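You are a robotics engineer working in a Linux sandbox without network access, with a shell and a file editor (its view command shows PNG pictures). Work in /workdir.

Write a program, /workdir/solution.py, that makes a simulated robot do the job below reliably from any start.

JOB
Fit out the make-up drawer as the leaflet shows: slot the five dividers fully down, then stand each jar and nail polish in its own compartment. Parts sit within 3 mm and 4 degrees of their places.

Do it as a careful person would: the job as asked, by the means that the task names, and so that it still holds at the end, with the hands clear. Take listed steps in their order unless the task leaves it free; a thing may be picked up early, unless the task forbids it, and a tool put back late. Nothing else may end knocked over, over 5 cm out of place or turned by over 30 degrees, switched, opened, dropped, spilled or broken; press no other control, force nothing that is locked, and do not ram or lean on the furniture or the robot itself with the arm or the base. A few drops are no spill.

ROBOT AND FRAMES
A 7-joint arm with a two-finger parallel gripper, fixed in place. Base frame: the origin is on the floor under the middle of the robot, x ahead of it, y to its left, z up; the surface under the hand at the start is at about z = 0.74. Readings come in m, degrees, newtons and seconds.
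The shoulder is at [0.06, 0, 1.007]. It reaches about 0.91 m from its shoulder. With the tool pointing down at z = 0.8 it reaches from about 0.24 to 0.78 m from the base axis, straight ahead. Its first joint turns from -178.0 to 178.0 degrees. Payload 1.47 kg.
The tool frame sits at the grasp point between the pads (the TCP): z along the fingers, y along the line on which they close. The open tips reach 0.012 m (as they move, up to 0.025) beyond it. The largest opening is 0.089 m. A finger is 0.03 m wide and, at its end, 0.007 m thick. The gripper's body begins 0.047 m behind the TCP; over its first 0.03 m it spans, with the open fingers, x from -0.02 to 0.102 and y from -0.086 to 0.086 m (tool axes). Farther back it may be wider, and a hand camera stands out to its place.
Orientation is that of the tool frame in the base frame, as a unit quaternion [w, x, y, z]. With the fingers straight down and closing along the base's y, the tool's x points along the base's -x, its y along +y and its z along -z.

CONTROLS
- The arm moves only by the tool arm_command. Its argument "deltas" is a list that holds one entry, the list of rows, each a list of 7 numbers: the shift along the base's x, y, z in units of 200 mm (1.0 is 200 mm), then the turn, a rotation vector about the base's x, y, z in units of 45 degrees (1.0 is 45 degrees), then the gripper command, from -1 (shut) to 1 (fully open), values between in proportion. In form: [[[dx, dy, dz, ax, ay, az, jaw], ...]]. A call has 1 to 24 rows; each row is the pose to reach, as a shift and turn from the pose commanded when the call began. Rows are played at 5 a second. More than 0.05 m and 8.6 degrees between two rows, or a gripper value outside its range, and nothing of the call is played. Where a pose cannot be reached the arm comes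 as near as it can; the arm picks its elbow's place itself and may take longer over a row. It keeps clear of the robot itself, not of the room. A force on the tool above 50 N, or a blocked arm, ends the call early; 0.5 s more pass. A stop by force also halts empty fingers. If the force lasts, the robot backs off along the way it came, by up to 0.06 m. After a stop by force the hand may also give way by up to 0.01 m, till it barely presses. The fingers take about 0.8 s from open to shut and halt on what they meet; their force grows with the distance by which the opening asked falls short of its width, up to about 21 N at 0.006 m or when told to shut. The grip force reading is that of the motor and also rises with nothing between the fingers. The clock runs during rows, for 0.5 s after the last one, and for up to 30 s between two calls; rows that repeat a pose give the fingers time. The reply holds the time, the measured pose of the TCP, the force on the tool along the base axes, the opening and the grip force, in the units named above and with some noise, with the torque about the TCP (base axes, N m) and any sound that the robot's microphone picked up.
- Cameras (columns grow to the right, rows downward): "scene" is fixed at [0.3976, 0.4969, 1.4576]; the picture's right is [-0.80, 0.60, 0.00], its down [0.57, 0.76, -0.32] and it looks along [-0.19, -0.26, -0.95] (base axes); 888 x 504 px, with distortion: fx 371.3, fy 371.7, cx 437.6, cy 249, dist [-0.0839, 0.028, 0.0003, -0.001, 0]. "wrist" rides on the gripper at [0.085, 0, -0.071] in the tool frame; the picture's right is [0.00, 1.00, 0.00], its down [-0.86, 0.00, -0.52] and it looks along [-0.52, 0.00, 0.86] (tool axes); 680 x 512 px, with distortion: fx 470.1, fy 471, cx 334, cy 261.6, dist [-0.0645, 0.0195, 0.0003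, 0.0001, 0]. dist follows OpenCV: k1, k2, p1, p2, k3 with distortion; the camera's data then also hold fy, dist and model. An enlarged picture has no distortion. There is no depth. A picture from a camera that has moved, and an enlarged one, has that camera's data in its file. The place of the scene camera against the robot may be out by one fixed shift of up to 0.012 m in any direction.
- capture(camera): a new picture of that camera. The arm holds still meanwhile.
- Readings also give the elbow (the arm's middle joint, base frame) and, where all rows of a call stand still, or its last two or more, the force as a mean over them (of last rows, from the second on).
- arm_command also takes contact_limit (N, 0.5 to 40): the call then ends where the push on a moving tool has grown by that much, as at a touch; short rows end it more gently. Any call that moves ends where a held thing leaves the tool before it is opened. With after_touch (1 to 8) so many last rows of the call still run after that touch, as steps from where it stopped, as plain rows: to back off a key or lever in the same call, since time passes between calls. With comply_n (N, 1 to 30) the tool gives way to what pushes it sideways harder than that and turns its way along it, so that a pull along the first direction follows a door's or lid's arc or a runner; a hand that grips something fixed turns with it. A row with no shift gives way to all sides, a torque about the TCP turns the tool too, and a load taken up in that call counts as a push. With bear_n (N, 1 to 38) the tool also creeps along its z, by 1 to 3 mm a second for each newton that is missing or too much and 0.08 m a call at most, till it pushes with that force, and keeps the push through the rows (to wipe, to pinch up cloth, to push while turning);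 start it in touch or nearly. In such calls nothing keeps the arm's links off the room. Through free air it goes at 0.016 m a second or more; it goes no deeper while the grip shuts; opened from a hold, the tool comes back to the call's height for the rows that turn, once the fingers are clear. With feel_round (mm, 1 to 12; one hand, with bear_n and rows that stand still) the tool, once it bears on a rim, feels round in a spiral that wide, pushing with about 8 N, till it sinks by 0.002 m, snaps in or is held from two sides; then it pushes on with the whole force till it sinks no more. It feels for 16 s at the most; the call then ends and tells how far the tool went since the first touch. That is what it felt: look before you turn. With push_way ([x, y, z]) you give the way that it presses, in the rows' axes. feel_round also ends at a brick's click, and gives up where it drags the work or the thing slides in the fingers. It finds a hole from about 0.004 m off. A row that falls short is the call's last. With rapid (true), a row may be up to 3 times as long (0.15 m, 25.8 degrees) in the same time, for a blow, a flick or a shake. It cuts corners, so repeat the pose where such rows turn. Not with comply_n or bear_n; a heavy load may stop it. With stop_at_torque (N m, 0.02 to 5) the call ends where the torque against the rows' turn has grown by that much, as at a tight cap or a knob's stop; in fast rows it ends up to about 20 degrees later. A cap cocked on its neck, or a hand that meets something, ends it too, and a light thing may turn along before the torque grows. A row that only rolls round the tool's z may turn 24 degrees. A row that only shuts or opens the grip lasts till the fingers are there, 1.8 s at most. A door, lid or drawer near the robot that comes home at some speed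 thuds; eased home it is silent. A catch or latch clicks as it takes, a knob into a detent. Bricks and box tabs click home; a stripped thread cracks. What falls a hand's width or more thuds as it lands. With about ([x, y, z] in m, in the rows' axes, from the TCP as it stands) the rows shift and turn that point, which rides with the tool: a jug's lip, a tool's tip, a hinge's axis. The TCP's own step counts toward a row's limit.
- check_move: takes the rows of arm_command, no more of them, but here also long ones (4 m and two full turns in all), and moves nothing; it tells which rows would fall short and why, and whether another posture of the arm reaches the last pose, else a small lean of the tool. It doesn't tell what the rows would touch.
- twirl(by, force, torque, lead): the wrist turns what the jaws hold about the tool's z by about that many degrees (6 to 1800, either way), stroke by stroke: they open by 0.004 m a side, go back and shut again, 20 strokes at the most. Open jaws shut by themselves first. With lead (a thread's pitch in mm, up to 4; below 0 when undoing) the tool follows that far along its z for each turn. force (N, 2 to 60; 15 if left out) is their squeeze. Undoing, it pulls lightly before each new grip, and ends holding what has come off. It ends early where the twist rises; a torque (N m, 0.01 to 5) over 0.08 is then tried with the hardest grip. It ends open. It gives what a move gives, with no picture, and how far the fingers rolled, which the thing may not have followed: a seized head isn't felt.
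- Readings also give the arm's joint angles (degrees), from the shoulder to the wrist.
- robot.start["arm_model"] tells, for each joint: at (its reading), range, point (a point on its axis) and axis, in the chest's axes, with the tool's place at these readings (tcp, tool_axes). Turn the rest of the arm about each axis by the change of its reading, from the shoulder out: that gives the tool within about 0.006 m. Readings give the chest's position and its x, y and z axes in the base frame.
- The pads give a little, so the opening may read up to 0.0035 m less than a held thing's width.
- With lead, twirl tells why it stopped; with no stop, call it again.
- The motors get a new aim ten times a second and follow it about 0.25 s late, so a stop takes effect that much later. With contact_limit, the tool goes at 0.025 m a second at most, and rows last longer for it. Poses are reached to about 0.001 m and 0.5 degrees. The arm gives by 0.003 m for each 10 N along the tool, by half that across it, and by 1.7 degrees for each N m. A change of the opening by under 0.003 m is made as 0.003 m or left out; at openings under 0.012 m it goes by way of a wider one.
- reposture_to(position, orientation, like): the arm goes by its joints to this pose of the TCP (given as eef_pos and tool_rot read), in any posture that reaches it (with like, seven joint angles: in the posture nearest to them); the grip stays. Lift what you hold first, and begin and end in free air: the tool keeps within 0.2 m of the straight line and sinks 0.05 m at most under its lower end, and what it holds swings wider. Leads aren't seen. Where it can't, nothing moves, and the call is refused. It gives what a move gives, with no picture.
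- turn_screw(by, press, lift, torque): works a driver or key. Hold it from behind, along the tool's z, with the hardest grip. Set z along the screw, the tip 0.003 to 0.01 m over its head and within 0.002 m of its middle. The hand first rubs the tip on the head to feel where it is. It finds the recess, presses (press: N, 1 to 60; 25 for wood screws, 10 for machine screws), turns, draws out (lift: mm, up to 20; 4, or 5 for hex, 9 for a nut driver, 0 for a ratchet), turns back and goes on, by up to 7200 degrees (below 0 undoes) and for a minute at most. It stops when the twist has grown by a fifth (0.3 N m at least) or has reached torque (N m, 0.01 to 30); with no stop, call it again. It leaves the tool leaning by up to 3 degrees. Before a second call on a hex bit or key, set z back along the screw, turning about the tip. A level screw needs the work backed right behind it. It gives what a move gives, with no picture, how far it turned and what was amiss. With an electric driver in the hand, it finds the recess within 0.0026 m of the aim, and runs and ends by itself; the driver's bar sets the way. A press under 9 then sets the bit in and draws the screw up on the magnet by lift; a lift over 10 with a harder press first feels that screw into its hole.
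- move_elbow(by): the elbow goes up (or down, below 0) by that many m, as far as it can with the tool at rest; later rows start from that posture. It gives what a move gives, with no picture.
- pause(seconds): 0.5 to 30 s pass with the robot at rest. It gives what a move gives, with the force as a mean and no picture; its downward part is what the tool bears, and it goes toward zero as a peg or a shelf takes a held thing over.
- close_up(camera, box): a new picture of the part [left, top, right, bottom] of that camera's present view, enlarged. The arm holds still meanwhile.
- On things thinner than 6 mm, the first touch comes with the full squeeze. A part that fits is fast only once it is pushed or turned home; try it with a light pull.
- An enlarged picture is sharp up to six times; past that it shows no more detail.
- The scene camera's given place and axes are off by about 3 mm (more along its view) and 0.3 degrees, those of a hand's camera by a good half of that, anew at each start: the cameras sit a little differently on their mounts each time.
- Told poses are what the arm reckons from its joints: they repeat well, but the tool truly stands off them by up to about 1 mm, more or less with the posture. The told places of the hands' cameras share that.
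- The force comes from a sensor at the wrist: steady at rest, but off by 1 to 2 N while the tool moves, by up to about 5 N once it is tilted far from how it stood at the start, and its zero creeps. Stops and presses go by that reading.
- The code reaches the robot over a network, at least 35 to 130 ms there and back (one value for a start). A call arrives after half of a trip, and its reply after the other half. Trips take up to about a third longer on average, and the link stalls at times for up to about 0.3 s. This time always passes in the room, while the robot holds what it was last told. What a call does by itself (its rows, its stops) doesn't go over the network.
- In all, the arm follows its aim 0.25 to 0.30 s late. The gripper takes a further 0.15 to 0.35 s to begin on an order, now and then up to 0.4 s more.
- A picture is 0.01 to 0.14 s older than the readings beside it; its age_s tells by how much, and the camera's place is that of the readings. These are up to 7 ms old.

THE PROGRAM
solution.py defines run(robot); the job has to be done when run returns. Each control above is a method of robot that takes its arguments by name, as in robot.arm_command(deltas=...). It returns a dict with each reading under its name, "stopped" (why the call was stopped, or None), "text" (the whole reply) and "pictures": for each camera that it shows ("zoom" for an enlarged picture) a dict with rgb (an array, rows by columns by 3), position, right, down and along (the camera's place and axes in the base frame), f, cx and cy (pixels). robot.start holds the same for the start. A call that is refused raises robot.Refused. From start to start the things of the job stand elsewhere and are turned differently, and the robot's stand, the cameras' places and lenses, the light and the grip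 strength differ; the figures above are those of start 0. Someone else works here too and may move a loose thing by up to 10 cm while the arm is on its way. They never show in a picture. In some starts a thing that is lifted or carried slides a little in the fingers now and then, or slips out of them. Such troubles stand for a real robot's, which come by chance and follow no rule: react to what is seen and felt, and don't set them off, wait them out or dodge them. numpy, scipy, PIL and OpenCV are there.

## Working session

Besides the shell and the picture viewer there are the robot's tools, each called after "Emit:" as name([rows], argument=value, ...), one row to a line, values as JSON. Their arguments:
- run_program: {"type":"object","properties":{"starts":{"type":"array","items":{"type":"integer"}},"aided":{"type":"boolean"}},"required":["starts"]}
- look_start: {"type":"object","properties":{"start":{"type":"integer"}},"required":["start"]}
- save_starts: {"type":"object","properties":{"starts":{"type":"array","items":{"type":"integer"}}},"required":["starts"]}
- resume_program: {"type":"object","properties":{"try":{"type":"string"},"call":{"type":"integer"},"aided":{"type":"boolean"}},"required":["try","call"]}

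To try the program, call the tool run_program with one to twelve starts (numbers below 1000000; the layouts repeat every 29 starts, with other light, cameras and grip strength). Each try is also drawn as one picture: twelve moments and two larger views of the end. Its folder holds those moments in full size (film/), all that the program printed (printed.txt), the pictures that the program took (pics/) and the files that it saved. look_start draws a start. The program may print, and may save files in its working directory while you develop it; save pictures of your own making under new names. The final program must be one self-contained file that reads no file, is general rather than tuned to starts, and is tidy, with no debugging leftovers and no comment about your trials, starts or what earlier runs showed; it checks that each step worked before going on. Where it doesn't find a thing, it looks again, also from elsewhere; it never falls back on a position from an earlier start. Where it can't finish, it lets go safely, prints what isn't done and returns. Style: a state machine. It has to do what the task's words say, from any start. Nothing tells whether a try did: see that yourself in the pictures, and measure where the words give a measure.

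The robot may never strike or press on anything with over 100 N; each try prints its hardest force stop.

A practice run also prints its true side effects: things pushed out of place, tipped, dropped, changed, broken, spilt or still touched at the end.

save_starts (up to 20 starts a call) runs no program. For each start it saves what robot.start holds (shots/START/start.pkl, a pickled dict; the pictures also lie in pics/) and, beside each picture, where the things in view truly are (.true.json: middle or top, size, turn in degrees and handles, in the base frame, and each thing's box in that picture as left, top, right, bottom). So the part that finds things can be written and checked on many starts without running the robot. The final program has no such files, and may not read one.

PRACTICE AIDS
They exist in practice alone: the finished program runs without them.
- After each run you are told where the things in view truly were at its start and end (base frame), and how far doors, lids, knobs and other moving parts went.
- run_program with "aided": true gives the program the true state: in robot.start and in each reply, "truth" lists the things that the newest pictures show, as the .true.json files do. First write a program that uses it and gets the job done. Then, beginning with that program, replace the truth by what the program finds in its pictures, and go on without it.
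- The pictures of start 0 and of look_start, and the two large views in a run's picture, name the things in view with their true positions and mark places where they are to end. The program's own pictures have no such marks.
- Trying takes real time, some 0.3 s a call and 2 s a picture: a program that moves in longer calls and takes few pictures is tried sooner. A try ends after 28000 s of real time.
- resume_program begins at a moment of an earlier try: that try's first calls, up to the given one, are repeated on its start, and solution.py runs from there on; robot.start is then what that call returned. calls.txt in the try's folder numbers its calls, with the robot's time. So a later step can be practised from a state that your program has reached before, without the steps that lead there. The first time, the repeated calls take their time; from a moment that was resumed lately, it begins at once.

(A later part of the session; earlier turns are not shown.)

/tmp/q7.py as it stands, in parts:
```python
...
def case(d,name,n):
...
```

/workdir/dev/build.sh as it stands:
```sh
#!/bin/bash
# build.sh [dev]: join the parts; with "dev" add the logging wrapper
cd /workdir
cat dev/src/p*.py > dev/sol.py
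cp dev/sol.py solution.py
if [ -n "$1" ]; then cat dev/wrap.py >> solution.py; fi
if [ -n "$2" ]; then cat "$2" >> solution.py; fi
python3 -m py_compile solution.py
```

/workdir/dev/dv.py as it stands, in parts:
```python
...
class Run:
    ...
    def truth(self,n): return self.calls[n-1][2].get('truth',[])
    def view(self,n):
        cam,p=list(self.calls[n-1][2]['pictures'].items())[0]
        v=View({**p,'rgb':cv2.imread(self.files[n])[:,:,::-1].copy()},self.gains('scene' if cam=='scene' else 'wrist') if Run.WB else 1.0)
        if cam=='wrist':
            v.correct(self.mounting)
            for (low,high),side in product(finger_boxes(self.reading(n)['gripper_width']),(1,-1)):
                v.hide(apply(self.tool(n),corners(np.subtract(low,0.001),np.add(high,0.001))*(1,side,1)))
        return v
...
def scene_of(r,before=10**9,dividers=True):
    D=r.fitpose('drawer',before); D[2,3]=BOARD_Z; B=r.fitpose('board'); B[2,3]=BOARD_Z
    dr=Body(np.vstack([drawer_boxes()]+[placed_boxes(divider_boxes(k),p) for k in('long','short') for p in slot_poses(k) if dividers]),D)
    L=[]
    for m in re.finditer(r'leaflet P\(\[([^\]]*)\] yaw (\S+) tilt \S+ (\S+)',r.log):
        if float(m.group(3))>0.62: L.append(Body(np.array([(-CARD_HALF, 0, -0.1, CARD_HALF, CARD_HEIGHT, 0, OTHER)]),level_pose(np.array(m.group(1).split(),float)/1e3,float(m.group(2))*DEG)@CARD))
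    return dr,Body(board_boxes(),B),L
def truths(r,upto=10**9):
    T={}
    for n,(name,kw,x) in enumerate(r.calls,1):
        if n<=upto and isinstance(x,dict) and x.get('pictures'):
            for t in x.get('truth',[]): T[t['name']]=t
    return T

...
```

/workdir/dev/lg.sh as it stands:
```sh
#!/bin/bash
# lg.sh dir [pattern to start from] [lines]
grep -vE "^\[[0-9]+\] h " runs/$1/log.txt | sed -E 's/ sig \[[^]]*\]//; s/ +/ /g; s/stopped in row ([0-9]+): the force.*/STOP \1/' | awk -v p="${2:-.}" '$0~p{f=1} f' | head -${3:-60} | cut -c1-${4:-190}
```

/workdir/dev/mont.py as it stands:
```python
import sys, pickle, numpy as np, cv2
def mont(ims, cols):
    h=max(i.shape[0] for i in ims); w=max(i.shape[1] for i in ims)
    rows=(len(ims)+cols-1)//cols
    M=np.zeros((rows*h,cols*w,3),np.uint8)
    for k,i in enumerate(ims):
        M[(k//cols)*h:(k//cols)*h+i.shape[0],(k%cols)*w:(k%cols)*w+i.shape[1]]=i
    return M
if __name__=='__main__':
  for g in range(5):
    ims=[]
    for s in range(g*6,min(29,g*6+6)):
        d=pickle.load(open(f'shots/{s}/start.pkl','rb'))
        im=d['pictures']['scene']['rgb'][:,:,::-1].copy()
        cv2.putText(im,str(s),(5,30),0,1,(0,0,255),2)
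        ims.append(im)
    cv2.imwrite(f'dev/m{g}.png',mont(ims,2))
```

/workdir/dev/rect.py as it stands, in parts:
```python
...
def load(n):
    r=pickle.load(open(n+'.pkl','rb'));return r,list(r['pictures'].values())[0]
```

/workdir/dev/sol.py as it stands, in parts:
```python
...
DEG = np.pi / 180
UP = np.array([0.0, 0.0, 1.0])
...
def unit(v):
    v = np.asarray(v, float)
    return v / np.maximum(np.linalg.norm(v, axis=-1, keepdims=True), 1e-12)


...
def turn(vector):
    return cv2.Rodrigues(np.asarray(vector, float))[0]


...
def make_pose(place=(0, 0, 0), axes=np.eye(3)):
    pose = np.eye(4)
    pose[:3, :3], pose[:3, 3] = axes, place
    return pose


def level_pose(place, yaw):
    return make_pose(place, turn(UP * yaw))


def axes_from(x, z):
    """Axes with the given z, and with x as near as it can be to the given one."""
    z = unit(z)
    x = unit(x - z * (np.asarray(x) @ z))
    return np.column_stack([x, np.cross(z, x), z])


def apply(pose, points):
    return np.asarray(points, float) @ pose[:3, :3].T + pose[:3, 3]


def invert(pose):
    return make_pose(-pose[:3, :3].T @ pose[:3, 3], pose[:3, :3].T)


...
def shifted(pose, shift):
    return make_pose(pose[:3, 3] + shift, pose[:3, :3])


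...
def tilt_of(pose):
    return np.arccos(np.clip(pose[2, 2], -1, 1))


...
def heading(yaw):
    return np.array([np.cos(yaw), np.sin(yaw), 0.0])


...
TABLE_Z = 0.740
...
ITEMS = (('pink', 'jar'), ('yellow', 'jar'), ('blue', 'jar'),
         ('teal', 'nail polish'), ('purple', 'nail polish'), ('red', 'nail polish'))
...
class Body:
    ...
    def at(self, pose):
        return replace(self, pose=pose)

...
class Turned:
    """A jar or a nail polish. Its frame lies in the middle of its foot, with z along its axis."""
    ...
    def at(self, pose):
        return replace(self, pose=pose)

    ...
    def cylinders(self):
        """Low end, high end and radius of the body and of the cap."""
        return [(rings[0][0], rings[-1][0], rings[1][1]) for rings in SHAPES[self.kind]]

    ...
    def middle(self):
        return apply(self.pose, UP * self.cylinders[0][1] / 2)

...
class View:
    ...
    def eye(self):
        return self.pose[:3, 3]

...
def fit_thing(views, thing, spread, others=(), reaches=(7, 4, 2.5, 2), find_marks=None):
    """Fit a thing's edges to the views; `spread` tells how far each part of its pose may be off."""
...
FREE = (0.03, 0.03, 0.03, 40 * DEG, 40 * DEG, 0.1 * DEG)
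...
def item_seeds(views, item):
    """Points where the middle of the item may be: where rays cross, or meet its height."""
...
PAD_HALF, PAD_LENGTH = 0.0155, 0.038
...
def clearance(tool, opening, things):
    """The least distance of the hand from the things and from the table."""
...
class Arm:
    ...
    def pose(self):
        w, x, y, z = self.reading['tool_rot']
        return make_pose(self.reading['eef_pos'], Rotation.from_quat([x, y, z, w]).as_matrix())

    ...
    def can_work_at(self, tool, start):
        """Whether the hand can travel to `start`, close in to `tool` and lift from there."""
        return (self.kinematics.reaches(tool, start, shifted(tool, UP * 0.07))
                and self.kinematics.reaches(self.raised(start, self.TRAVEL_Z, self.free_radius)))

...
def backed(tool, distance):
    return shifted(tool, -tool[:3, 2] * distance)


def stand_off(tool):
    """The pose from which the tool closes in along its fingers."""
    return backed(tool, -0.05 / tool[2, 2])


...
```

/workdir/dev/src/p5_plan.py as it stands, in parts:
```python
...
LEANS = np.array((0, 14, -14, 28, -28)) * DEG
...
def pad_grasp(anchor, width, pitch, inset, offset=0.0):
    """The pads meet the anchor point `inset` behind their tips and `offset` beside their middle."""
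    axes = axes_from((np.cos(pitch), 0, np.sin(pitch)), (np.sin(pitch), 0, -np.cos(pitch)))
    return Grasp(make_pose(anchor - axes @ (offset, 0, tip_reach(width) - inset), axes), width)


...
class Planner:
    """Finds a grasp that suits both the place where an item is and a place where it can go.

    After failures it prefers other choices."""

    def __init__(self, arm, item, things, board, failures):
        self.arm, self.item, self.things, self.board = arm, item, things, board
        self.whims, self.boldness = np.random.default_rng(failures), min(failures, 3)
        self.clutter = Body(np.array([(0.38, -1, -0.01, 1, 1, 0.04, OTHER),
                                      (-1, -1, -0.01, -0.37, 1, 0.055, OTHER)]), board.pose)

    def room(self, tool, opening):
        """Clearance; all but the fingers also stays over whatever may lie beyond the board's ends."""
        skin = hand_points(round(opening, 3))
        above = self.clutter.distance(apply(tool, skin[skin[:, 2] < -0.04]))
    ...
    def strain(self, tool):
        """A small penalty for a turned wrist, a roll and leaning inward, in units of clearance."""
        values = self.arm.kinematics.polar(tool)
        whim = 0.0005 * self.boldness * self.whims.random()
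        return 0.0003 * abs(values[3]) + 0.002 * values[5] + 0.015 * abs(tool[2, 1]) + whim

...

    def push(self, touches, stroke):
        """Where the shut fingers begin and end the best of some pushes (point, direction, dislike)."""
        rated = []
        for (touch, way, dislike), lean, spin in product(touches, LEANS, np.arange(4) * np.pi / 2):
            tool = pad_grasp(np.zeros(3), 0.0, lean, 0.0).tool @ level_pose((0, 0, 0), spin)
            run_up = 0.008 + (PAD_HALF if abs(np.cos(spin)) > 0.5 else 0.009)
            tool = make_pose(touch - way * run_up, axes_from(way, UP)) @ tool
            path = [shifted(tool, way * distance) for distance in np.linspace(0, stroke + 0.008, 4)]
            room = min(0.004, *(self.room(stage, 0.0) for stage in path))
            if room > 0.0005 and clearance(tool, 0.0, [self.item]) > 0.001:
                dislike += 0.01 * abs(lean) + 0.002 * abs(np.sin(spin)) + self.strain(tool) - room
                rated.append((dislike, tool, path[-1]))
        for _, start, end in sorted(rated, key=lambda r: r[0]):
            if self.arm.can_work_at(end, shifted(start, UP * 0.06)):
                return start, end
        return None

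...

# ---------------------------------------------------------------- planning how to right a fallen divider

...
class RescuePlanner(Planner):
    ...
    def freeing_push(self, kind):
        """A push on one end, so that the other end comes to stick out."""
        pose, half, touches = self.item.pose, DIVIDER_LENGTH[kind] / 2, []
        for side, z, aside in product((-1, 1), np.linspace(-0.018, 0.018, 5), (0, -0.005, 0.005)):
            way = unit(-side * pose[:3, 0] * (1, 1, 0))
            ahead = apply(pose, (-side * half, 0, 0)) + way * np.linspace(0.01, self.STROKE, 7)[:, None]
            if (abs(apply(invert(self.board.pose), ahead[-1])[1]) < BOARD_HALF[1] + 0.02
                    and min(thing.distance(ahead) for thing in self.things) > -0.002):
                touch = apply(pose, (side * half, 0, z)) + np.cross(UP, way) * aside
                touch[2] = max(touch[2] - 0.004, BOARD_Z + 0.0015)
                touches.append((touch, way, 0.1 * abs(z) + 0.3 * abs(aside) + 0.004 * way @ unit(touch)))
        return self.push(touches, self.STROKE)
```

Emit:
resume_program(try="023_start347", call=533, aided=true)

```text
start 347: the program ran to its end; ended at 1542 s after 231 calls; force stops 0; side effects: none; picture: runs/026_start347/film.png
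truly, at the start (base frame, m): make-up drawer middle [0.238, 0.486, 0.788], turned -46.0 degrees; long divider middle [0.005, 0.713, 0.769], turned 44.0 degrees; long divider middle [0.028, 0.689, 0.769], turned 44.0 degrees; short divider middle [0.052, 0.664, 0.769], turned 44.0 degrees; short divider middle [0.075, 0.64, 0.769], turned 44.0 degrees; short divider middle [0.099, 0.615, 0.769], turned 44.0 degrees; pink jar middle [0.327, 0.13, 0.777], turned -60.0 degrees; blue jar middle [0.176, 0.289, 0.777], turned -144.0 degrees; yellow jar middle [0.525, 0.203, 0.764], turned -143.0 degrees; red nail polish middle [0.43, 0.395, 0.779], turned -70.0 degrees; purple nail polish middle [0.466, 0.487, 0.779], turned -180.0 degrees; teal nail polish middle [0.319, 0.265, 0.779], turned -46.0 degrees; green work board middle [0.23, 0.479, 0.751], turned -46.0 degrees
truly, at the end (base frame, m): make-up drawer middle [0.238, 0.487, 0.788], turned -46.0 degrees; long divider middle [0.224, 0.473, 0.775], turned 134.0 degrees; long divider middle [0.27, 0.519, 0.775], turned 134.0 degrees; short divider middle [0.202, 0.542, 0.775], turned 44.0 degrees; short divider middle [0.247, 0.496, 0.775], turned 44.0 degrees; short divider middle [0.293, 0.449, 0.775], turned 44.0 degrees; pink jar middle [0.224, 0.611, 0.783], turned 3.0 degrees; blue jar middle [0.27, 0.563, 0.783], turned -144.0 degrees; yellow jar middle [0.36, 0.47, 0.783], turned -5.0 degrees; red nail polish middle [0.322, 0.415, 0.785], turned -58.0 degrees; purple nail polish middle [0.269, 0.473, 0.785], turned 179.0 degrees; teal nail polish middle [0.27, 0.382, 0.785], turned -47.0 degrees; green work board middle [0.23, 0.479, 0.751], turned -46.0 degrees; drawer leaflet middle [0.454, 0.725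, 0.873], turned -46.0 degrees
Not done: red nail polish - there is no way to take the red nail polish
```

```bash
cd /workdir; dev/lg.sh 026_start347 . 50 220
```

```text
[0] == find_item red nail polish
[0] == search_item red nail polish
[5] drawer Fit([245.5 496. 749.3] yaw -46.09 tilt 0.02 sup 0.76 n 176)
[5] locate red nail polish Fit([331.6 435.6 768.1] yaw 51.74 tilt 54.72 sup 0.89 n 95)
[5] == find_item red nail polish
[9] locate red nail polish Fit([317.5 431.9 782.1] yaw -16.63 tilt 99.58 sup 0.63 n 52)
[11] locate red nail polish Fit([333.1 434.9 771.1] yaw 50.59 tilt 58.29 sup 0.62 n 129)
[11] == plan_move red nail polish
[11] shove P([296.1 383.1 825.6] yaw 42.94 tilt 152.0) P([320.2 405.6 825.6] yaw 42.94 tilt 152.0)
[11] == push_fallen red nail polish
[18] == find_item red nail polish
[24] locate red nail polish Fit([333.7 436.2 771.8] yaw 57.16 tilt 59.32 sup 0.64 n 79)
[26] locate red nail polish Fit([333.5 435.7 771.3] yaw 51.19 tilt 57.96 sup 0.63 n 125)
[26] == plan_move red nail polish
[26] shove P([297.6 383.3 826.1] yaw 44.28 tilt 152.0) P([321.3 406.3 826.1] yaw 44.28 tilt 152.0)
[26] == push_fallen red nail polish
[33] == find_item red nail polish
[39] locate red nail polish Fit([334.3 437.2 771.6] yaw 51.18 tilt 59.50 sup 0.61 n 70)
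[41] locate red nail polish Fit([334. 436.7 771.3] yaw 51.40 tilt 58.44 sup 0.61 n 118)
[41] == plan_move red nail polish
[41] shove P([294.5 385.8 825.6] yaw 58.37 tilt 152.0) P([311.8 413.9 825.6] yaw 58.37 tilt 152.0)
[41] == push_fallen red nail polish
[48] == find_item red nail polish
[54] locate red nail polish Fit([335. 438.4 772.2] yaw 58.92 tilt 60.61 sup 0.59 n 78)
[56] locate red nail polish Fit([334.9 438. 772. ] yaw 51.26 tilt 59.87 sup 0.61 n 121)
[56] == plan_move red nail polish
[56] TROUBLE plan_move there is no way to take the red nail polish
[56] == recover red nail polish
[56] == find_item red nail polish
[60] locate red nail polish Fit([337. 430.1 790.8] yaw 151.91 tilt 117.06 sup 0.55 n 54)
[62] locate red nail polish Fit([332. 437.5 767.5] yaw 52.92 tilt 55.06 sup 0.56 n 123)
[62] == plan_move red nail polish
[62] TROUBLE plan_move there is no way to take the red nail polish
[62] == recover red nail polish
[62] == find_item red nail polish
[66] locate red nail polish Fit([334.6 438. 771.3] yaw 62.73 tilt 58.55 sup 0.65 n 63)
[68] locate red nail polish Fit([333.9 437.6 771. ] yaw 58.63 tilt 58.14 sup 0.61 n 105)
[68] == plan_move red nail polish
[68] TROUBLE plan_move there is no way to take the red nail polish
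[68] == recover red nail polish
[68] == find_item red nail polish
[72] locate red nail polish Fit([334.6 438.2 771.5] yaw 59.73 tilt 60.21 sup 0.64 n 84)
[74] locate red nail polish Fit([334.5 437.6 771.1] yaw 51.16 tilt 58.64 sup 0.64 n 123)
[74] == plan_move red nail polish
[74] TROUBLE plan_move there is no way to take the red nail polish
[74] == recover red nail polish
[74] == find_item red nail polish
[78] locate red nail polish Fit([319.6 416.2 779.2] yaw 50.14 tilt 98.33 sup 0.56 n 49)
[80] locate red nail polish Fit([335.1 437.7 772.4] yaw 50.83 tilt 59.85 sup 0.57 n 117)
[80] == plan_move red nail polish
```

View /workdir/runs/026_start347/film.png

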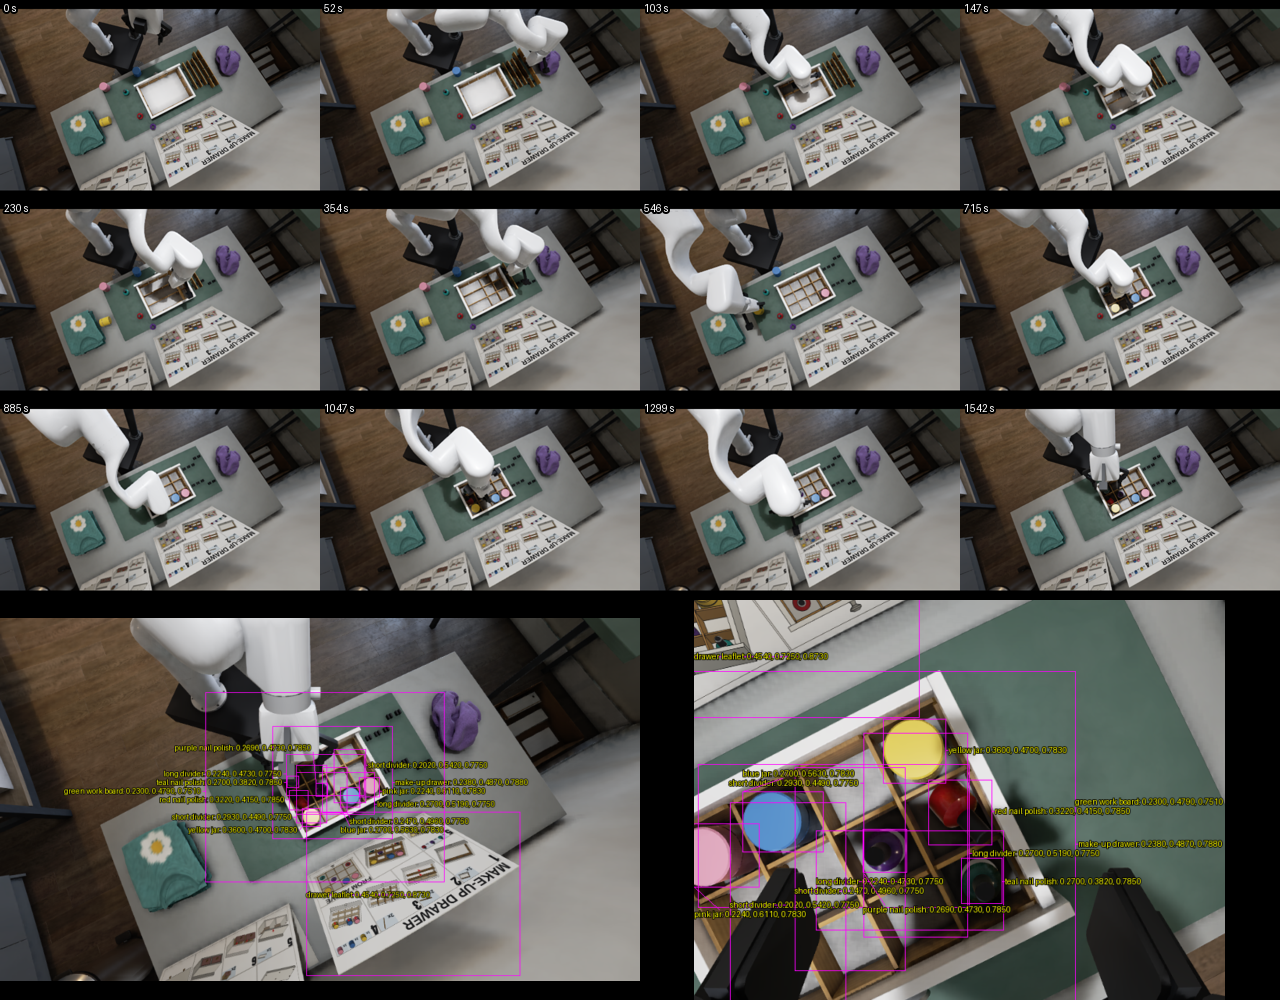

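```bash
cd /workdir; python3 - <<'E'
import pickle,numpy as np
s,c=pickle.load(open('runs/026_start347/calls.pkl','rb'))
for i in list(range(12,19))+list(range(29,33))+list(range(44,48)):
    n,kw,r=c[i-1]
    if isinstance(r,dict): print(i,n,r['eef_pos'],r['force'],r['torque'],r['gripper_width'],(r['stopped'] or '')[:50])
for i in (5,11,26,41,56):
    for t in c[i-1][2]['truth']:
        if t['name'].startswith('red'): print(i,t)
E
```

```text
12 reposture_to [0.296, 0.3834, 0.93] [0.1, -0.2, -0.2] [-0.01, 0.02, 0.01] 0.0889 
13 arm_command [0.2961, 0.3829, 0.8854] [0.3, -0.3, 0.0] [0.02, 0.04, 0.0] 0.0889 
14 arm_command [0.2961, 0.383, 0.8856] [0.2, -0.2, -0.1] [0.01, 0.03, 0.0] 0.0 
15 arm_command [0.2959, 0.3831, 0.8255] [0.0, -0.2, -0.1] [0.0, 0.0, 0.03] 0.0 
16 arm_command [0.3019, 0.3886, 0.826] [-0.6, -1.2, 0.9] [0.02, 0.03, 0.01] 0.0 stopped in row 6: the force on the tool changed by
17 arm_command [0.2997, 0.3869, 0.8254] [0.1, -0.3, 0.0] [0.02, 0.01, 0.01] 0.0 
18 arm_command [0.2995, 0.3868, 0.8861] [0.1, -0.4, 0.0] [0.03, 0.01, 0.02] 0.0 
29 arm_command [0.2971, 0.383, 0.8865] [0.2, -0.1, 0.0] [0.0, 0.02, 0.01] 0.0 
30 arm_command [0.2973, 0.3832, 0.8264] [0.3, -0.2, 0.2] [0.01, 0.02, 0.0] 0.0 
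31 arm_command [0.3031, 0.3893, 0.8267] [0.0, -0.5, 0.5] [-0.02, 0.05, 0.01] 0.0 stopped in row 6: the force on the tool changed by
32 arm_command [0.3004, 0.3866, 0.8262] [0.2, -0.2, 0.1] [0.0, 0.02, 0.01] 0.0 
44 arm_command [0.2941, 0.3864, 0.886] [0.2, -0.1, 0.2] [0.0, 0.02, 0.02] 0.0 
45 arm_command [0.294, 0.3858, 0.8254] [0.1, -0.2, 0.1] [0.01, 0.02, 0.02] 0.0 
46 arm_command [0.2986, 0.3931, 0.8256] [0.3, 0.0, 0.1] [-0.03, 0.03, 0.0] 0.0 stopped in row 6: the force on the tool changed by
47 arm_command [0.2972, 0.3905, 0.8256] [0.2, -0.1, 0.0] [-0.03, 0.01, 0.01] 0.0 
5 {'name': 'red nail polish', 'centre': [0.32, 0.413, 0.786], 'size': [0.036, 0.036, 0.061], 'yaw': -60.0, 'tilt': 55, 'foot_top_z': [0.747, 0.824]}
11 {'name': 'red nail polish', 'centre': [0.32, 0.413, 0.786], 'size': [0.036, 0.036, 0.061], 'yaw': -60.0, 'tilt': 55, 'foot_top_z': [0.747, 0.824]}
26 {'name': 'red nail polish', 'centre': [0.32, 0.414, 0.785], 'size': [0.036, 0.036, 0.061], 'yaw': -59.0, 'tilt': 56, 'foot_top_z': [0.747, 0.824]}
41 {'name': 'red nail polish', 'centre': [0.321, 0.414, 0.785], 'size': [0.036, 0.036, 0.061], 'yaw': -58.0, 'tilt': 56, 'foot_top_z': [0.747, 0.824]}
56 {'name': 'red nail polish', 'centre': [0.322, 0.415, 0.785], 'size': [0.036, 0.036, 0.061], 'yaw': -58.0, 'tilt': 56, 'foot_top_z': [0.747, 0.824]}
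```

```bash
cd /workdir; cp -r dev/src dev/src_old7; python3 - <<'E'
p='dev/src/p5_plan.py'; s=open(p).read()
old=s[s.index("    def push(self, touches, stroke):"):s.index("# ---------------------------------------------------------------- planning how to right")]
new='''    def push(self, touches, stroke, slope=0.0):
        """Where the shut fingers begin and end the best of some pushes (point, level direction, dislike)."""
        rated = []
        for (touch, way, dislike), lean, spin in product(touches, LEANS, np.arange(4) * np.pi / 2):
            tool = pad_grasp(np.zeros(3), 0.0, lean, 0.0).tool @ level_pose((0, 0, 0), spin)
            ahead = way + UP * slope
            front = PAD_HALF if abs(np.cos(spin)) > 0.5 else 0.009
            tool = make_pose(touch - way * front - ahead * self.RUN_UP, axes_from(way, UP)) @ tool
            path = [shifted(tool, ahead * distance) for distance in np.linspace(0, self.RUN_UP + stroke, 6)]
            room = min(0.004, *(self.room(stage, 0.0) for stage in path))
            if room > 0.0005 and clearance(tool, 0.0, [self.item]) > 0.001:
                dislike += 0.01 * abs(lean) + 0.002 * abs(np.sin(spin)) + self.strain(tool) - room
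                rated.append((dislike, tool, path[-1]))
        for _, start, end in sorted(rated, key=lambda r: r[0]):
            if self.arm.can_work_at(end, shifted(start, UP * 0.06)):
                return start, end
        return None

    def righting_push(self):
        """A rising push under the top rim of a leaning item, toward its foot, which tips it up."""
        tilt, (_, height, radius) = tilt_of(self.item.pose), self.item.cylinders[-1]
        if not 20 * DEG < tilt < 75 * DEG:
            return None
        axis = self.item.pose[:3, 2]
        rim, way = apply(self.item.pose, UP * height) - radius * axes_from(UP, axis)[:, 0], unit(-axis * (1, 1, 0))
        touches = [(rim + UP * z + np.cross(UP, way) * aside, turn(UP * swing) @ way,
                    z + 0.3 * abs(aside) + 0.01 * abs(swing))
                   for z, aside, swing in product((-0.005, -0.002, 0.001), (0, -0.007, 0.007), LEANS)]
        return self.push(touches, 0.022, np.tan(0.7 * tilt))


'''
s=s.replace(old,new).replace('''    After failures it prefers other choices."""

''','''    After failures it prefers other choices."""
    RUN_UP = 0.008

''')
open(p,'w').write(s)
E
dev/build.sh dev /tmp/extra.py; cat /tmp/q7.py
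```

```text
import sys,time; sys.path.insert(0,'/workdir/dev')
from dv import *
def case(d,name,n):
    r=Run('runs/'+d); arm=arm_of(r); dr,B,L=scene_of(r,n)
    # models from the log: last locate of each item before n, or its place
    things=[dr,B]+L; me=None
    T=truths(r,n)
    for c,k in ITEMS:
        nm=c+' '+k
        ms=[m for m in re.finditer(r'\[(\d+)\] (locate|placed) %s Fit'%nm,r.log) if int(m.group(1))<=n]
        m=ms[-1]; kk=int(m.group(1))
        if m.group(2)=='placed' or not T[nm].get('tilt'):
            it=Turned(c,k,make_pose(np.array(T[nm]['centre'])-UP*(0.028 if k=='jar' else 0.0305)))
        else:
            ns=[x for x in r.files if x<=kk][-3:]; views=[r.view(x) for x in ns]
            it=Turned(c,k,None); f=locate_item(views,it,[dr,B],lambda s: np.linalg.norm(s-T[nm]['centre'])<0.05)
            if f.pose is None: continue
            it.pose=grounded(it.at(f.pose),[Body(drawer_boxes(),dr.pose),B])
        if c==name: me=it
        else: things.append(it)
    P=Planner(arm,me,things,B,2); t=time.time()
    mv=P.next_move(dr.pose@make_pose((0.0325,-0.0635,FLOOR_TOP)),(0.0015,0.0))
    print(d,name,'tilt %.0f'%(tilt_of(me.pose)/DEG),'move',mv and (mv.taking.width,mv.opening,round(tilt_of(me.pose@mv.taking.tool)/DEG),round(tilt_of(mv.target)/DEG)),'%.1fs'%(time.time()-t)); t=time.time()
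    if not mv:
        p=P.righting_push(); print('   push',p and [(apply(invert(dr.pose),q[:3,3])*1e3).round(1).tolist()+[round(tilt_of(q)/DEG)] for q in p],'%.1fs'%(time.time()-t))
for a in [('023_start347','red',592),('024_start4','blue',636),('024_start13','pink',563),('024_start13','blue',639),('024_start13','purple',831),('024_start13','red',738),('024_start1','yellow',580),('024_start1','teal',637)]:
    case(*a)
```

```bash
cd /workdir; sed -i "s/^for a in \[.*/for a in [('023_start347','red',592),('024_start13','red',738),('024_start13','purple',831)]:/" /tmp/q7.py; python3 /tmp/q7.py
```

```text
023_start347 red tilt 59 move None 6.7s
   push None 12.6s
024_start13 red tilt 63 move (0.0162, 0.0382, 129, 0) 0.1s
024_start13 purple tilt 46 move None 17.7s
   push None 10.2s
```

```bash
cd /workdir; sed -n '1,/P=Planner/p' /tmp/q7.py > /tmp/q8.py; cat >> /tmp/q8.py <<'E'
    self=P; tilt,(_,height,radius)=tilt_of(me.pose),me.cylinders[-1]; axis=me.pose[:3,2]
    rim=apply(me.pose,UP*height)-radius*axes_from(UP,axis)[:,0]; way0=unit(-axis*(1,1,0))
    print('rim',(apply(invert(dr.pose),rim)*1e3).round(1),'way',(way0@dr.pose[:3,:3]).round(2))
    for z in (-0.005,-0.002,0.001,0.004):
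      for lean in LEANS:
        best=(-1,)
        for aside,swing,spin in product((0,-0.007,0.007,-0.012,0.012),LEANS,np.arange(4)*np.pi/2):
            touch=rim+UP*z+np.cross(UP,way0)*aside; way=turn(UP*swing)@way0
            tool = pad_grasp(np.zeros(3), 0.0, lean, 0.0).tool @ level_pose((0, 0, 0), spin)
            ahead=way+UP*0.8; front = PAD_HALF if abs(np.cos(spin)) > 0.5 else 0.009
            tool = make_pose(touch - way * front - ahead * 0.004, axes_from(way, UP)) @ tool
            room=min(self.room(shifted(tool,ahead*d),0.0) for d in np.linspace(0,0.026,4))
            best=max(best,(round(room*1e3,1),round(clearance(tool,0.0,[me])*1e3,1),aside,round(swing/DEG),round(spin/DEG)))
        print(z,round(lean/DEG),best)
case('023_start347','red',592)
E
python3 /tmp/q8.py
```

```text
rim [117.2 -33.4  46.5] way [-0.25  0.97  0.  ]
-0.005 0 (-1,)
-0.005 14 (-1,)
-0.005 -14 (-1,)
-0.005 28 (-1,)
-0.005 -28 (-1,)
-0.002 0 (np.float64(-0.8), np.float64(-0.2), 0, -14, 270)
-0.002 14 (-1,)
-0.002 -14 (-1,)
-0.002 28 (-1,)
-0.002 -28 (-1,)
0.001 0 (np.float64(-0.8), np.float64(1.4), 0, -14, 270)
0.001 14 (-1,)
0.001 -14 (np.float64(-0.8), np.float64(-1.2), 0, -14, 270)
0.001 28 (-1,)
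0.001 -28 (np.float64(-1.0), np.float64(-2.1), 0.007, -28, 270)
0.004 0 (np.float64(-0.8), np.float64(2.9), 0, -14, 270)
0.004 14 (-1,)
0.004 -14 (np.float64(-0.8), np.float64(-0.2), 0, -14, 270)
0.004 28 (-1,)
0.004 -28 (np.float64(1.0), np.float64(-0.6), 0.007, -28, 270)
```

```bash
cd /workdir; python3 - <<'E'
p='dev/src/p5_plan.py'; s=open(p).read()
s=s.replace("def push(self, touches, stroke, slope=0.0):","def push(self, touches, stroke, slope, need):")
s=s.replace("if room > 0.0005 and clearance(tool, 0.0, [self.item]) > 0.001:","if room > need and clearance(tool, 0.0, [self.item]) > 0.001:")
s=s.replace("return self.push(touches, 0.022, np.tan(0.7 * tilt))","return self.push(touches, 0.022, np.tan(0.7 * tilt), -0.0015)")
s=s.replace("return self.push(touches, self.STROKE)","return self.push(touches, self.STROKE, 0.0, 0.0005)")
s=s.replace("""tool = make_pose(touch - way * front - ahead * self.RUN_UP, axes_from(way, UP)) @ tool""","""tool = make_pose(touch - way * (front + self.RUN_UP), axes_from(way, UP)) @ tool""")
s=s.replace("RUN_UP = 0.008","RUN_UP = 0.005").replace("product((-0.005, -0.002, 0.001), (0, -0.007, 0.007), LEANS)","product((-0.009, -0.006, -0.003, 0), (0, -0.007, 0.007), LEANS)")
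open(p,'w').write(s)
E
dev/build.sh dev /tmp/extra.py; python3 /tmp/q7.py
```

```text
023_start347 red tilt 59 move None 6.7s
   push [[117.3, -53.9, 61.8, 180], [117.2, -26.9, 85.3, 180]] 16.4s
024_start13 red tilt 63 move (0.0162, 0.0382, 129, 0) 0.1s
024_start13 purple tilt 46 move None 17.4s
   push None 12.6s
```

Emit:
resume_program(try="023_start347", call=533, aided=true)

```text
start 347: the program ran to its end; ended at 1457 s after 211 calls; force stops 0; side effects: none; picture: runs/027_start347/film.png
truly, at the start (base frame, m): make-up drawer middle [0.238, 0.486, 0.788], turned -46.0 degrees; long divider middle [0.005, 0.713, 0.769], turned 44.0 degrees; long divider middle [0.028, 0.689, 0.769], turned 44.0 degrees; short divider middle [0.052, 0.664, 0.769], turned 44.0 degrees; short divider middle [0.075, 0.64, 0.769], turned 44.0 degrees; short divider middle [0.099, 0.615, 0.769], turned 44.0 degrees; pink jar middle [0.327, 0.13, 0.777], turned -60.0 degrees; blue jar middle [0.176, 0.289, 0.777], turned -144.0 degrees; yellow jar middle [0.525, 0.203, 0.764], turned -143.0 degrees; red nail polish middle [0.43, 0.395, 0.779], turned -70.0 degrees; purple nail polish middle [0.466, 0.487, 0.779], turned -180.0 degrees; teal nail polish middle [0.319, 0.265, 0.779], turned -46.0 degrees; green work board middle [0.23, 0.479, 0.751], turned -46.0 degrees
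truly, at the end (base frame, m): make-up drawer middle [0.238, 0.486, 0.788], turned -46.0 degrees; long divider middle [0.223, 0.473, 0.775], turned 134.0 degrees; long divider middle [0.27, 0.518, 0.775], turned 134.0 degrees; short divider middle [0.202, 0.542, 0.775], turned 44.0 degrees; short divider middle [0.246, 0.496, 0.775], turned 44.0 degrees; short divider middle [0.292, 0.449, 0.775], turned 44.0 degrees; pink jar middle [0.224, 0.61, 0.783], turned 3.0 degrees; blue jar middle [0.269, 0.563, 0.783], turned -144.0 degrees; yellow jar middle [0.36, 0.469, 0.783], turned -5.0 degrees; red nail polish middle [0.32, 0.414, 0.785], turned -59.0 degrees; purple nail polish middle [0.269, 0.473, 0.785], turned 179.0 degrees; teal nail polish middle [0.268, 0.381, 0.785], turned -47.0 degrees; green work board middle [0.23, 0.479, 0.751], turned -46.0 degrees; drawer leaflet middle [0.454, 0.725, 0.873], turned -46.0 degrees
Not done: red nail polish - there is no way to take the red nail polish
```

```bash
cd /workdir; dev/lg.sh 027_start347 . 30 220;  python3 - <<'E'
import pickle,numpy as np
s,c=pickle.load(open('runs/027_start347/calls.pkl','rb'))
for i in list(range(12,19)):
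    n,kw,r=c[i-1]
    if isinstance(r,dict): print(i,n,r['eef_pos'],r['force'],r['torque'],r['gripper_width'],(r['stopped'] or '')[:50])
E
```

```text
[0] == find_item red nail polish
[0] == search_item red nail polish
[5] drawer Fit([245. 496.4 749.1] yaw -46.08 tilt 0.05 sup 0.75 n 174)
[5] locate red nail polish Fit([331.2 435.8 767.1] yaw 51.80 tilt 54.72 sup 0.89 n 97)
[5] == find_item red nail polish
[9] locate red nail polish Fit([316.6 413.6 780.6] yaw 48.64 tilt 103.30 sup 0.66 n 57)
[11] locate red nail polish Fit([321.6 413.5 779.8] yaw 41.41 tilt 94.52 sup 0.64 n 87)
[11] == plan_move red nail polish
[11] TROUBLE plan_move there is no way to take the red nail polish
[11] == recover red nail polish
[11] == find_item red nail polish
[15] locate red nail polish Fit([317.1 433.5 784.6] yaw -37.05 tilt 94.53 sup 0.51 n 48)
[17] locate red nail polish Fit([319.8 413.9 783.2] yaw 51.43 tilt 106.59 sup 0.62 n 89)
[17] == plan_move red nail polish
[17] TROUBLE plan_move there is no way to take the red nail polish
[17] == recover red nail polish
[17] == find_item red nail polish
[21] locate red nail polish Fit([320.3 414.1 775.2] yaw -127.80 tilt 87.44 sup 0.72 n 46)
[23] locate red nail polish Fit([320.3 414.3 775.5] yaw -120.22 tilt 87.58 sup 0.66 n 79)
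[23] == plan_move red nail polish
[23] TROUBLE plan_move there is no way to take the red nail polish
[23] == recover red nail polish
[23] == find_item red nail polish
[27] locate red nail polish Fit([313.6 429.2 770.6] yaw 143.27 tilt 77.66 sup 0.62 n 55)
[29] locate red nail polish Fit([331.7 435.1 769.7] yaw 51.75 tilt 56.12 sup 0.67 n 138)
[29] == plan_move red nail polish
[29] shove P([293.4 382.9 815.4] yaw 60.16 tilt 152.0) P([306.9 406.3 837.5] yaw 60.16 tilt 152.0)
[29] == push_fallen red nail polish
[36] == find_item red nail polish
[42] locate red nail polish Fit([315.1 430.8 773.4] yaw 165.69 tilt 83.94 sup 0.64 n 54)
12 reposture_to [0.3741, 0.4576, 0.9385] [0.1, 0.1, 0.0] [-0.03, 0.0, 0.03] 0.0889 Traceback (most recent call last):
  File "<stdin>", line 5, in <module>
KeyError: 'eef_pos'
```

```bash
cd /workdir; python3 - <<'E'
import sys; sys.path.insert(0,'/workdir/dev')
from dv import *
s,c=pickle.load(open('runs/027_start347/calls.pkl','rb'))
for i in list(range(30,37)):
    n,kw,r=c[i-1]
    if 'eef_pos' in r: print(i,n,r['eef_pos'],r['force'],r['torque'],r['gripper_width'],(r['stopped'] or '')[:50])
import os
fs=sorted(f for f in os.listdir('runs/027_start347/pics') if f.endswith('png')); print(fs[:14])
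ims=[cv2.imread('runs/027_start347/pics/'+f) for f in fs if 'wrist' in f][-3:]
cv2.imwrite('/tmp/m.png',mont([cv2.resize(i[130:380,215:465],None,fx=2,fy=2) for i in ims],3))
E
grep -c shove runs/027_start347/log.txt
```

```text
30 reposture_to [0.2937, 0.3833, 0.9299] [0.4, -0.2, -0.2] [-0.02, 0.05, -0.01] 0.0889 
31 arm_command [0.294, 0.3827, 0.8755] [0.2, -0.2, 0.1] [0.0, 0.01, 0.01] 0.0889 
32 arm_command [0.2939, 0.3826, 0.8755] [0.2, -0.2, 0.2] [0.0, 0.02, 0.01] 0.0 
33 arm_command [0.2933, 0.3828, 0.8148] [0.2, -0.2, 0.0] [0.0, 0.0, 0.02] 0.0 
34 arm_command [0.2973, 0.3905, 0.8232] [-0.6, 0.3, 3.3] [0.02, 0.02, 0.01] 0.0 stopped in row 7: the force on the tool changed by
35 arm_command [0.2967, 0.3894, 0.8233] [-0.4, 1.7, 7.2] [0.02, 0.02, 0.0] 0.0 
36 arm_command [0.2965, 0.387, 0.8797] [0.3, 0.0, 0.0] [-0.01, 0.03, -0.01] 0.0 
['590_wrist.png', '592_wrist.png', '594_wrist.png', '596_wrist.png', '598_wrist.png', '600_wrist.png', '602_wrist.png', '604_wrist.png', '607_wrist.png', '609_wrist.png', '611_wrist.png', '613_wrist.png', '615_wrist.png', '617_wrist.png']
3
```

View /tmp/m.png

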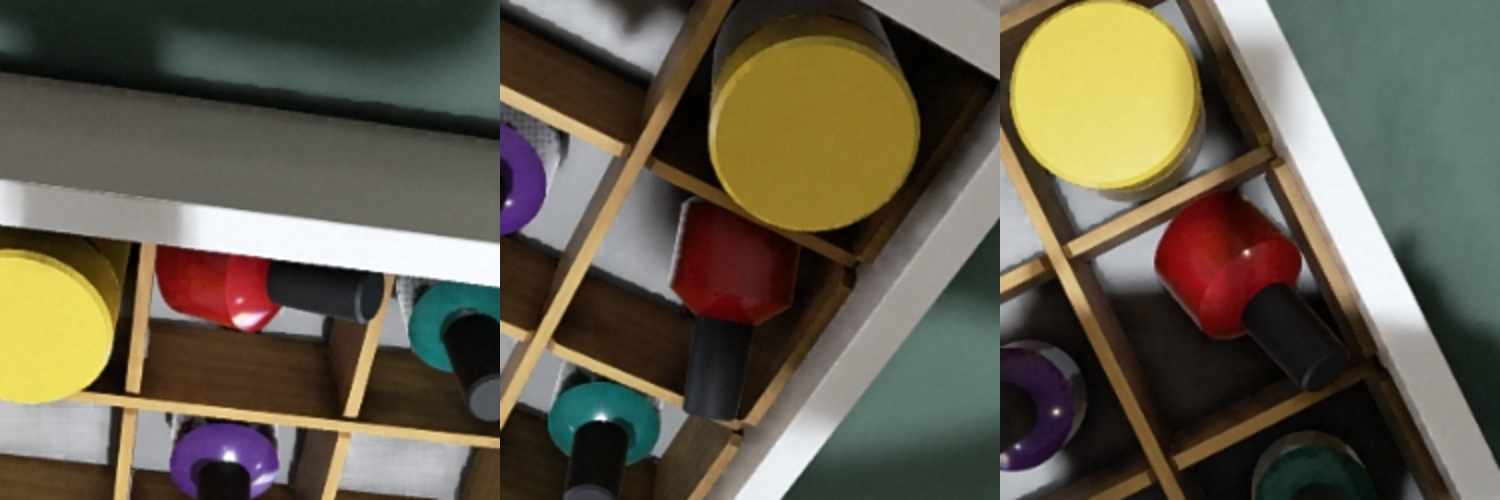

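```bash
cd /workdir; sed -n '1,/P=Planner/p' /tmp/q7.py > /tmp/q8.py; cat >> /tmp/q8.py <<'E'
    print(d,name,'foot',(apply(invert(dr.pose),me.pose[:3,3])*1e3).round(1),'axis',(me.pose[:3,2]@dr.pose[:3,:3]).round(2))
    res=[]
    low,high,radius=me.cylinders[-1]
    for pitch,inset,h,ang in product(np.arange(-120,121,10)*DEG,(0.005,0.003,0.0015),(0.040,0.046,0.052,0.058,0.064) if me.kind!='jar' else (0.02,0.03,0.04,0.05,0.06),np.arange(0,360,7.5)*DEG):
        g=pad_grasp(UP*h,2*radius,pitch,inset); tool=me.pose@level_pose((0,0,0),ang)@g.tool
        if tool[2,2]>-np.cos(60*DEG) or abs(tool[2,1])>0.7: continue
        op=g.width+0.005
        r0=clearance(tool,op,[dr])
        if r0<-0.002: continue
        r1=min(clearance(backed(tool,x),op,things) for x in (0,0.015,0.03))
        res.append((round(min(r0,r1)*1e3,1),round(r0*1e3,1),round(clearance(tool,op,[me])*1e3,1),round(pitch/DEG),inset,h,round(np.arcsin(tool[2,1])/DEG),round(180-tilt_of(tool)/DEG),P.arm.can_work_at(tool,stand_off(tool))))
    for x in sorted(res,key=lambda x:-x[0])[:25]: print(*x)
case('023_start347','red',592)
case('024_start13','purple',831)
E
time python3 /tmp/q8.py
```

```text
023_start347 red foot [103.4  21.1  21.6] axis [ 0.21 -0.83  0.52]
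-1.3 -1.3 2.5 -90 0.0015 0.058 25 42 True
-1.3 -1.3 2.5 -90 0.0015 0.064 25 42 True
-1.3 -1.3 2.4 -80 0.0015 0.064 31 41 True
-1.3 -1.3 2.4 80 0.0015 0.064 -31 41 False
-1.3 -1.3 -7.3 90 0.0015 0.04 -19 38 False
-1.3 -1.3 2.5 90 0.0015 0.058 -25 42 False
-1.3 -1.3 2.5 90 0.0015 0.064 -25 42 False
-1.3 -1.3 -4.4 110 0.0015 0.046 -13 53 False
-1.4 -1.4 2.5 -90 0.0015 0.052 25 42 True
-1.4 -1.4 2.5 90 0.005 0.058 -43 59 False
-1.4 -1.4 2.5 90 0.0015 0.052 -25 42 False
-1.4 -1.4 2.5 100 0.0015 0.058 -19 47 False
-1.4 -1.4 2.4 110 0.003 0.058 -19 56 False
-1.5 -1.5 -7.2 -80 0.005 0.04 37 47 True
-1.5 -1.5 -7.4 -80 0.003 0.04 25 35 True
-1.5 -1.5 2.4 -80 0.003 0.064 37 47 True
-1.5 -1.3 2.4 -70 0.0015 0.064 37 42 True
-1.5 -1.3 2.4 70 0.0015 0.064 -37 42 False
-1.5 -1.5 -7.2 80 0.005 0.04 -37 47 False
-1.5 -1.5 -7.4 80 0.003 0.04 -25 35 False
-1.5 -1.5 2.4 80 0.003 0.064 -37 47 False
-1.5 -1.5 2.8 90 0.003 0.052 -43 59 False
-1.5 -1.5 -7.3 90 0.0015 0.04 -13 34 False
-1.5 -1.5 -1.5 90 0.0015 0.046 -19 38 False
-1.5 -1.5 -7.2 100 0.0015 0.04 -13 44 False
024_start13 purple foot [84.1 50.1 18. ] axis [0.65 0.3  0.69]
3.6 3.6 -6.7 -70 0.0015 0.04 -16 30 True
3.6 3.6 -6.7 70 0.0015 0.04 16 30 True
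3.3 3.3 -7.3 -80 0.0015 0.04 -11 36 True
3.3 3.3 -7.3 80 0.0015 0.04 11 36 True
3.1 3.1 -6.7 -70 0.0015 0.04 -11 27 True
3.1 3.1 -6.7 70 0.0015 0.04 11 27 True
2.7 2.7 -3.2 100 0.0015 0.046 5 54 True
2.5 2.5 -7.1 -70 0.003 0.04 -16 30 True
2.5 2.5 -7.1 70 0.003 0.04 16 30 True
2.4 2.4 -7.4 -80 0.003 0.04 -11 36 True
2.4 2.4 -7.4 80 0.003 0.04 11 36 True
2.4 2.4 -1.5 90 0.0015 0.046 11 46 True
1.9 1.9 -1.5 -80 0.0015 0.046 -16 39 True
1.9 1.9 -5.6 -60 0.0015 0.04 -16 23 True
1.9 1.9 -5.6 60 0.0015 0.04 16 23 True
1.9 1.9 -1.5 80 0.0015 0.046 16 39 True
1.8 1.8 -7.2 -80 0.005 0.04 -11 36 True
1.8 1.8 -6.7 -70 0.0015 0.04 -5 25 True
1.8 1.8 -6.7 70 0.0015 0.04 5 25 True
1.8 1.8 -7.2 80 0.005 0.04 11 36 True
1.6 1.6 -7.1 -70 0.003 0.04 -11 27 True
1.6 1.6 -7.1 70 0.003 0.04 11 27 True
1.5 1.5 -2.9 100 0.003 0.046 5 54 True
1.4 1.4 -1.5 90 0.003 0.046 11 46 True
1.3 1.3 -7.2 -80 0.005 0.04 -5 35 True
real	0m40.039s
user	0m40.198s
sys	0m0.084s
```

```bash
cd /workdir; cat dev/dv.py; nproc; ls runs | sed 's/_.*//' | uniq -c | tail -12
```

```text
import sys,pickle,glob,json,os; sys.path.insert(0,'/workdir/dev')
from sol import *
from mont import mont
class Run:
    def __init__(self,d):
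        self.d=d; self.start,self.calls=pickle.load(open(d+'/calls.pkl','rb')); self.log=open(d+'/log.txt').read()
        caps=[i for i,(n,k,r) in enumerate(self.calls) if isinstance(r,dict) and r['pictures']]
        files=sorted(f for f in glob.glob(d+'/pics/*.png') if not os.path.basename(f).startswith('000'))
        files.sort(key=lambda f:int(os.path.basename(f).split('_')[0]))
        self.files=dict(zip([c+1 for c in caps],files[len(files)-len(caps):]))
        import re
        m=re.search(r'mounting \[(.*)\]',self.log)
        self.mounting=np.array(m.group(1).split(),float)*[1e-3,1e-3,1e-3,DEG,DEG,DEG] if m else np.zeros(6)
    WB=True
    def gains(self,cam):
        g=self.__dict__.setdefault('_g',{})
        if cam not in g: g[cam]=white_balance({'rgb':cv2.imread([self.files[n] for n in sorted(self.files) if cam in self.files[n]][0])[:,:,::-1]})
        return g[cam]
    def reading(self,n):
        k=n-1
        while not(isinstance(self.calls[k][2],dict) and 'eef_pos' in self.calls[k][2]): k-=1
        return self.calls[k][2]
    def tool(self,n):
        r=self.reading(n); w,x,y,z=r['tool_rot']; return make_pose(r['eef_pos'],Rotation.from_quat([x,y,z,w]).as_matrix())
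    def truth(self,n): return self.calls[n-1][2].get('truth',[])
    def view(self,n):
        cam,p=list(self.calls[n-1][2]['pictures'].items())[0]
        v=View({**p,'rgb':cv2.imread(self.files[n])[:,:,::-1].copy()},self.gains('scene' if cam=='scene' else 'wrist') if Run.WB else 1.0)
        if cam=='wrist':
            v.correct(self.mounting)
            for (low,high),side in product(finger_boxes(self.reading(n)['gripper_width']),(1,-1)):
                v.hide(apply(self.tool(n),corners(np.subtract(low,0.001),np.add(high,0.001))*(1,side,1)))
        return v
    def fitpose(self,tag,before=10**9):
        import re
        ms=[m for m in re.finditer(r'\[(\d+)\] %s (?:Fit|P)\(\[([^\]]*)\] yaw (\S+)'%tag,self.log) if int(m.group(1))<=before]
        m=ms[-1]; p=np.array(m.group(2).split(),float)/1e3
        return level_pose(p,float(m.group(3))*DEG)
def draw(view,fit=None,k=0,scale=1):
    im=view.rgb[:,:,::-1].astype(np.uint8).copy()
    im[view.hidden>0]//=2
    im=cv2.resize(im,None,fx=scale,fy=scale)
    for f in (fit if isinstance(fit,list) else [fit]):
      if f is not None:
        for m in f.marks:
            if m.view is view:
                for p,e in zip(m.pixels,m.misses(f.pose)):
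                    cv2.circle(im,tuple(((p+.5)*scale-.5).round().astype(int)),1,(0,255,0) if abs(e)<1 else (0,0,255),-1)
    return im
import re
def scene_of(r,before=10**9,dividers=True):
    D=r.fitpose('drawer',before); D[2,3]=BOARD_Z; B=r.fitpose('board'); B[2,3]=BOARD_Z
    dr=Body(np.vstack([drawer_boxes()]+[placed_boxes(divider_boxes(k),p) for k in('long','short') for p in slot_poses(k) if dividers]),D)
    L=[]
    for m in re.finditer(r'leaflet P\(\[([^\]]*)\] yaw (\S+) tilt \S+ (\S+)',r.log):
        if float(m.group(3))>0.62: L.append(Body(np.array([(-CARD_HALF, 0, -0.1, CARD_HALF, CARD_HEIGHT, 0, OTHER)]),level_pose(np.array(m.group(1).split(),float)/1e3,float(m.group(2))*DEG)@CARD))
    return dr,Body(board_boxes(),B),L
def truths(r,upto=10**9):
    T={}
    for n,(name,kw,x) in enumerate(r.calls,1):
        if n<=upto and isinstance(x,dict) and x.get('pictures'):
            for t in x.get('truth',[]): T[t['name']]=t
    return T

def arm_of(r):
    class R: start=r.start
    a=Arm(R); L=scene_of(r)[2]
    m=[m for m in re.finditer(r'leaflet P\(\[([^\]]*)\] yaw (\S+) tilt \S+ (\S+)',r.log) if float(m.group(3))>0.62][0]
    P=level_pose(np.array(m.group(1).split(),float)/1e3,float(m.group(2))*DEG); a.free_radius=P[:3,3]@P[:3,1]-0.07
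    return a

def all_runs(first=12):
    seen=set()
    for d in sorted(glob.glob('runs/[0-9]*_start*'),reverse=True):
        k=int(d.split('start')[1].split('_')[0])
        if k in seen or int(d[5:8])<first or not os.path.exists(d+'/calls.pkl'): continue
        r=Run(d)
        if 'board Fit' not in r.log and k not in (1,): continue
        seen.add(k); r.k=k; yield r
2
      8 016
     12 017
      4 018
      4 019
      6 020
     12 021
      8 022
     10 023
      6 024
      6 025
      1 026
      1 027
```

```bash
cd /workdir; cat > dev/f1.py <<'E'
import sys; sys.path.insert(0,'/workdir/dev')
from dv import *
from multiprocessing import Pool
def cases(d):
    r=Run(d); out=[]; L=r.log.split('\n'); last=None; seen={}
    for l in L:
        m=re.match(r'\[(\d+)\] == (\w+) ?(.*)',l)
        if m: last=(int(m.group(1)),m.group(2),m.group(3))
        m=re.match(r'\[(\d+)\] locate (\w+) (jar|nail polish)',l)
        if m and last[1]=='find_item':
            n=int(m.group(1)); ns=[k for k in r.files if last[0]<k<=n]; name=m.group(2)+' '+m.group(3)
            T=truths(r,n)
            if name not in T or len(ns)<2: continue
            t=T[name]; key=(name,tuple(np.round(t['centre'],2)))
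            seen[key]=seen.get(key,0)+1
            if seen[key]>(4 if t.get('tilt') else 1) or not any(x['name']==name for x in r.truth(ns[-1])): continue
            dr,B,Ls=scene_of(r,n); things=[dr,B]+Ls
            for c,k in ITEMS:
                o=T.get(c+' '+k)
                if o and o is not t and not o.get('tilt'): things.append(Turned(c,k,make_pose(np.array(o['centre'])-UP*(0.028 if k=='jar' else 0.0305))))
            views=[r.view(k) for k in ns]; item=Turned(m.group(2),m.group(3),None)
            half=item.cylinders[0][1]/2; turns=4 if item.kind=='jar' else 8
            postures=[np.eye(3)]+[axes_from(UP,heading(k*np.pi/4)) for k in range(turns)]
            seeds=[s for s in item_seeds(views,item) if np.linalg.norm(s-t['centre'])<0.16]
            res=[]
            for axes in postures:
                for seed in seeds[:5]:
                    f=fit_thing(views,item.at(make_pose(seed-axes[:,2]*half,axes)),FREE,things,reaches=(14,8,4,3))
                    c=apply(f.pose,UP*(0.028 if item.kind=='jar' else 0.0305)); tl=tilt_of(f.pose)/DEG
                    te=abs(tl-t.get('tilt',0))
                    if item.kind=='jar': te=min(te,abs(180-tl-t.get('tilt',0)))
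                    if TABLE_Z<item.at(f.pose).middle[2]<TABLE_Z+.13: res.append((f.support,f.count,np.linalg.norm(c-t['centre'])*1e3,te))
            inside=(abs(apply(invert(dr.pose),t['centre'])[:2])<(0.15,0.11)).all()
            out.append((d,n,name,t.get('tilt',0),len(ns),inside,res))
    return out
if __name__=='__main__':
    ds=sorted(glob.glob('runs/024_*'))+['runs/023_start347']+sorted(glob.glob('runs/025_*'))
    with Pool(2) as p: out=sum(p.map(cases,ds,1),[])
    pickle.dump(out,open('/tmp/loc.pkl','wb')); print(len(out))
E
time OMP_NUM_THREADS=1 python3 dev/f1.py
```

```text
244
real	1m11.088s
user	2m16.846s
sys	0m0.766s
```

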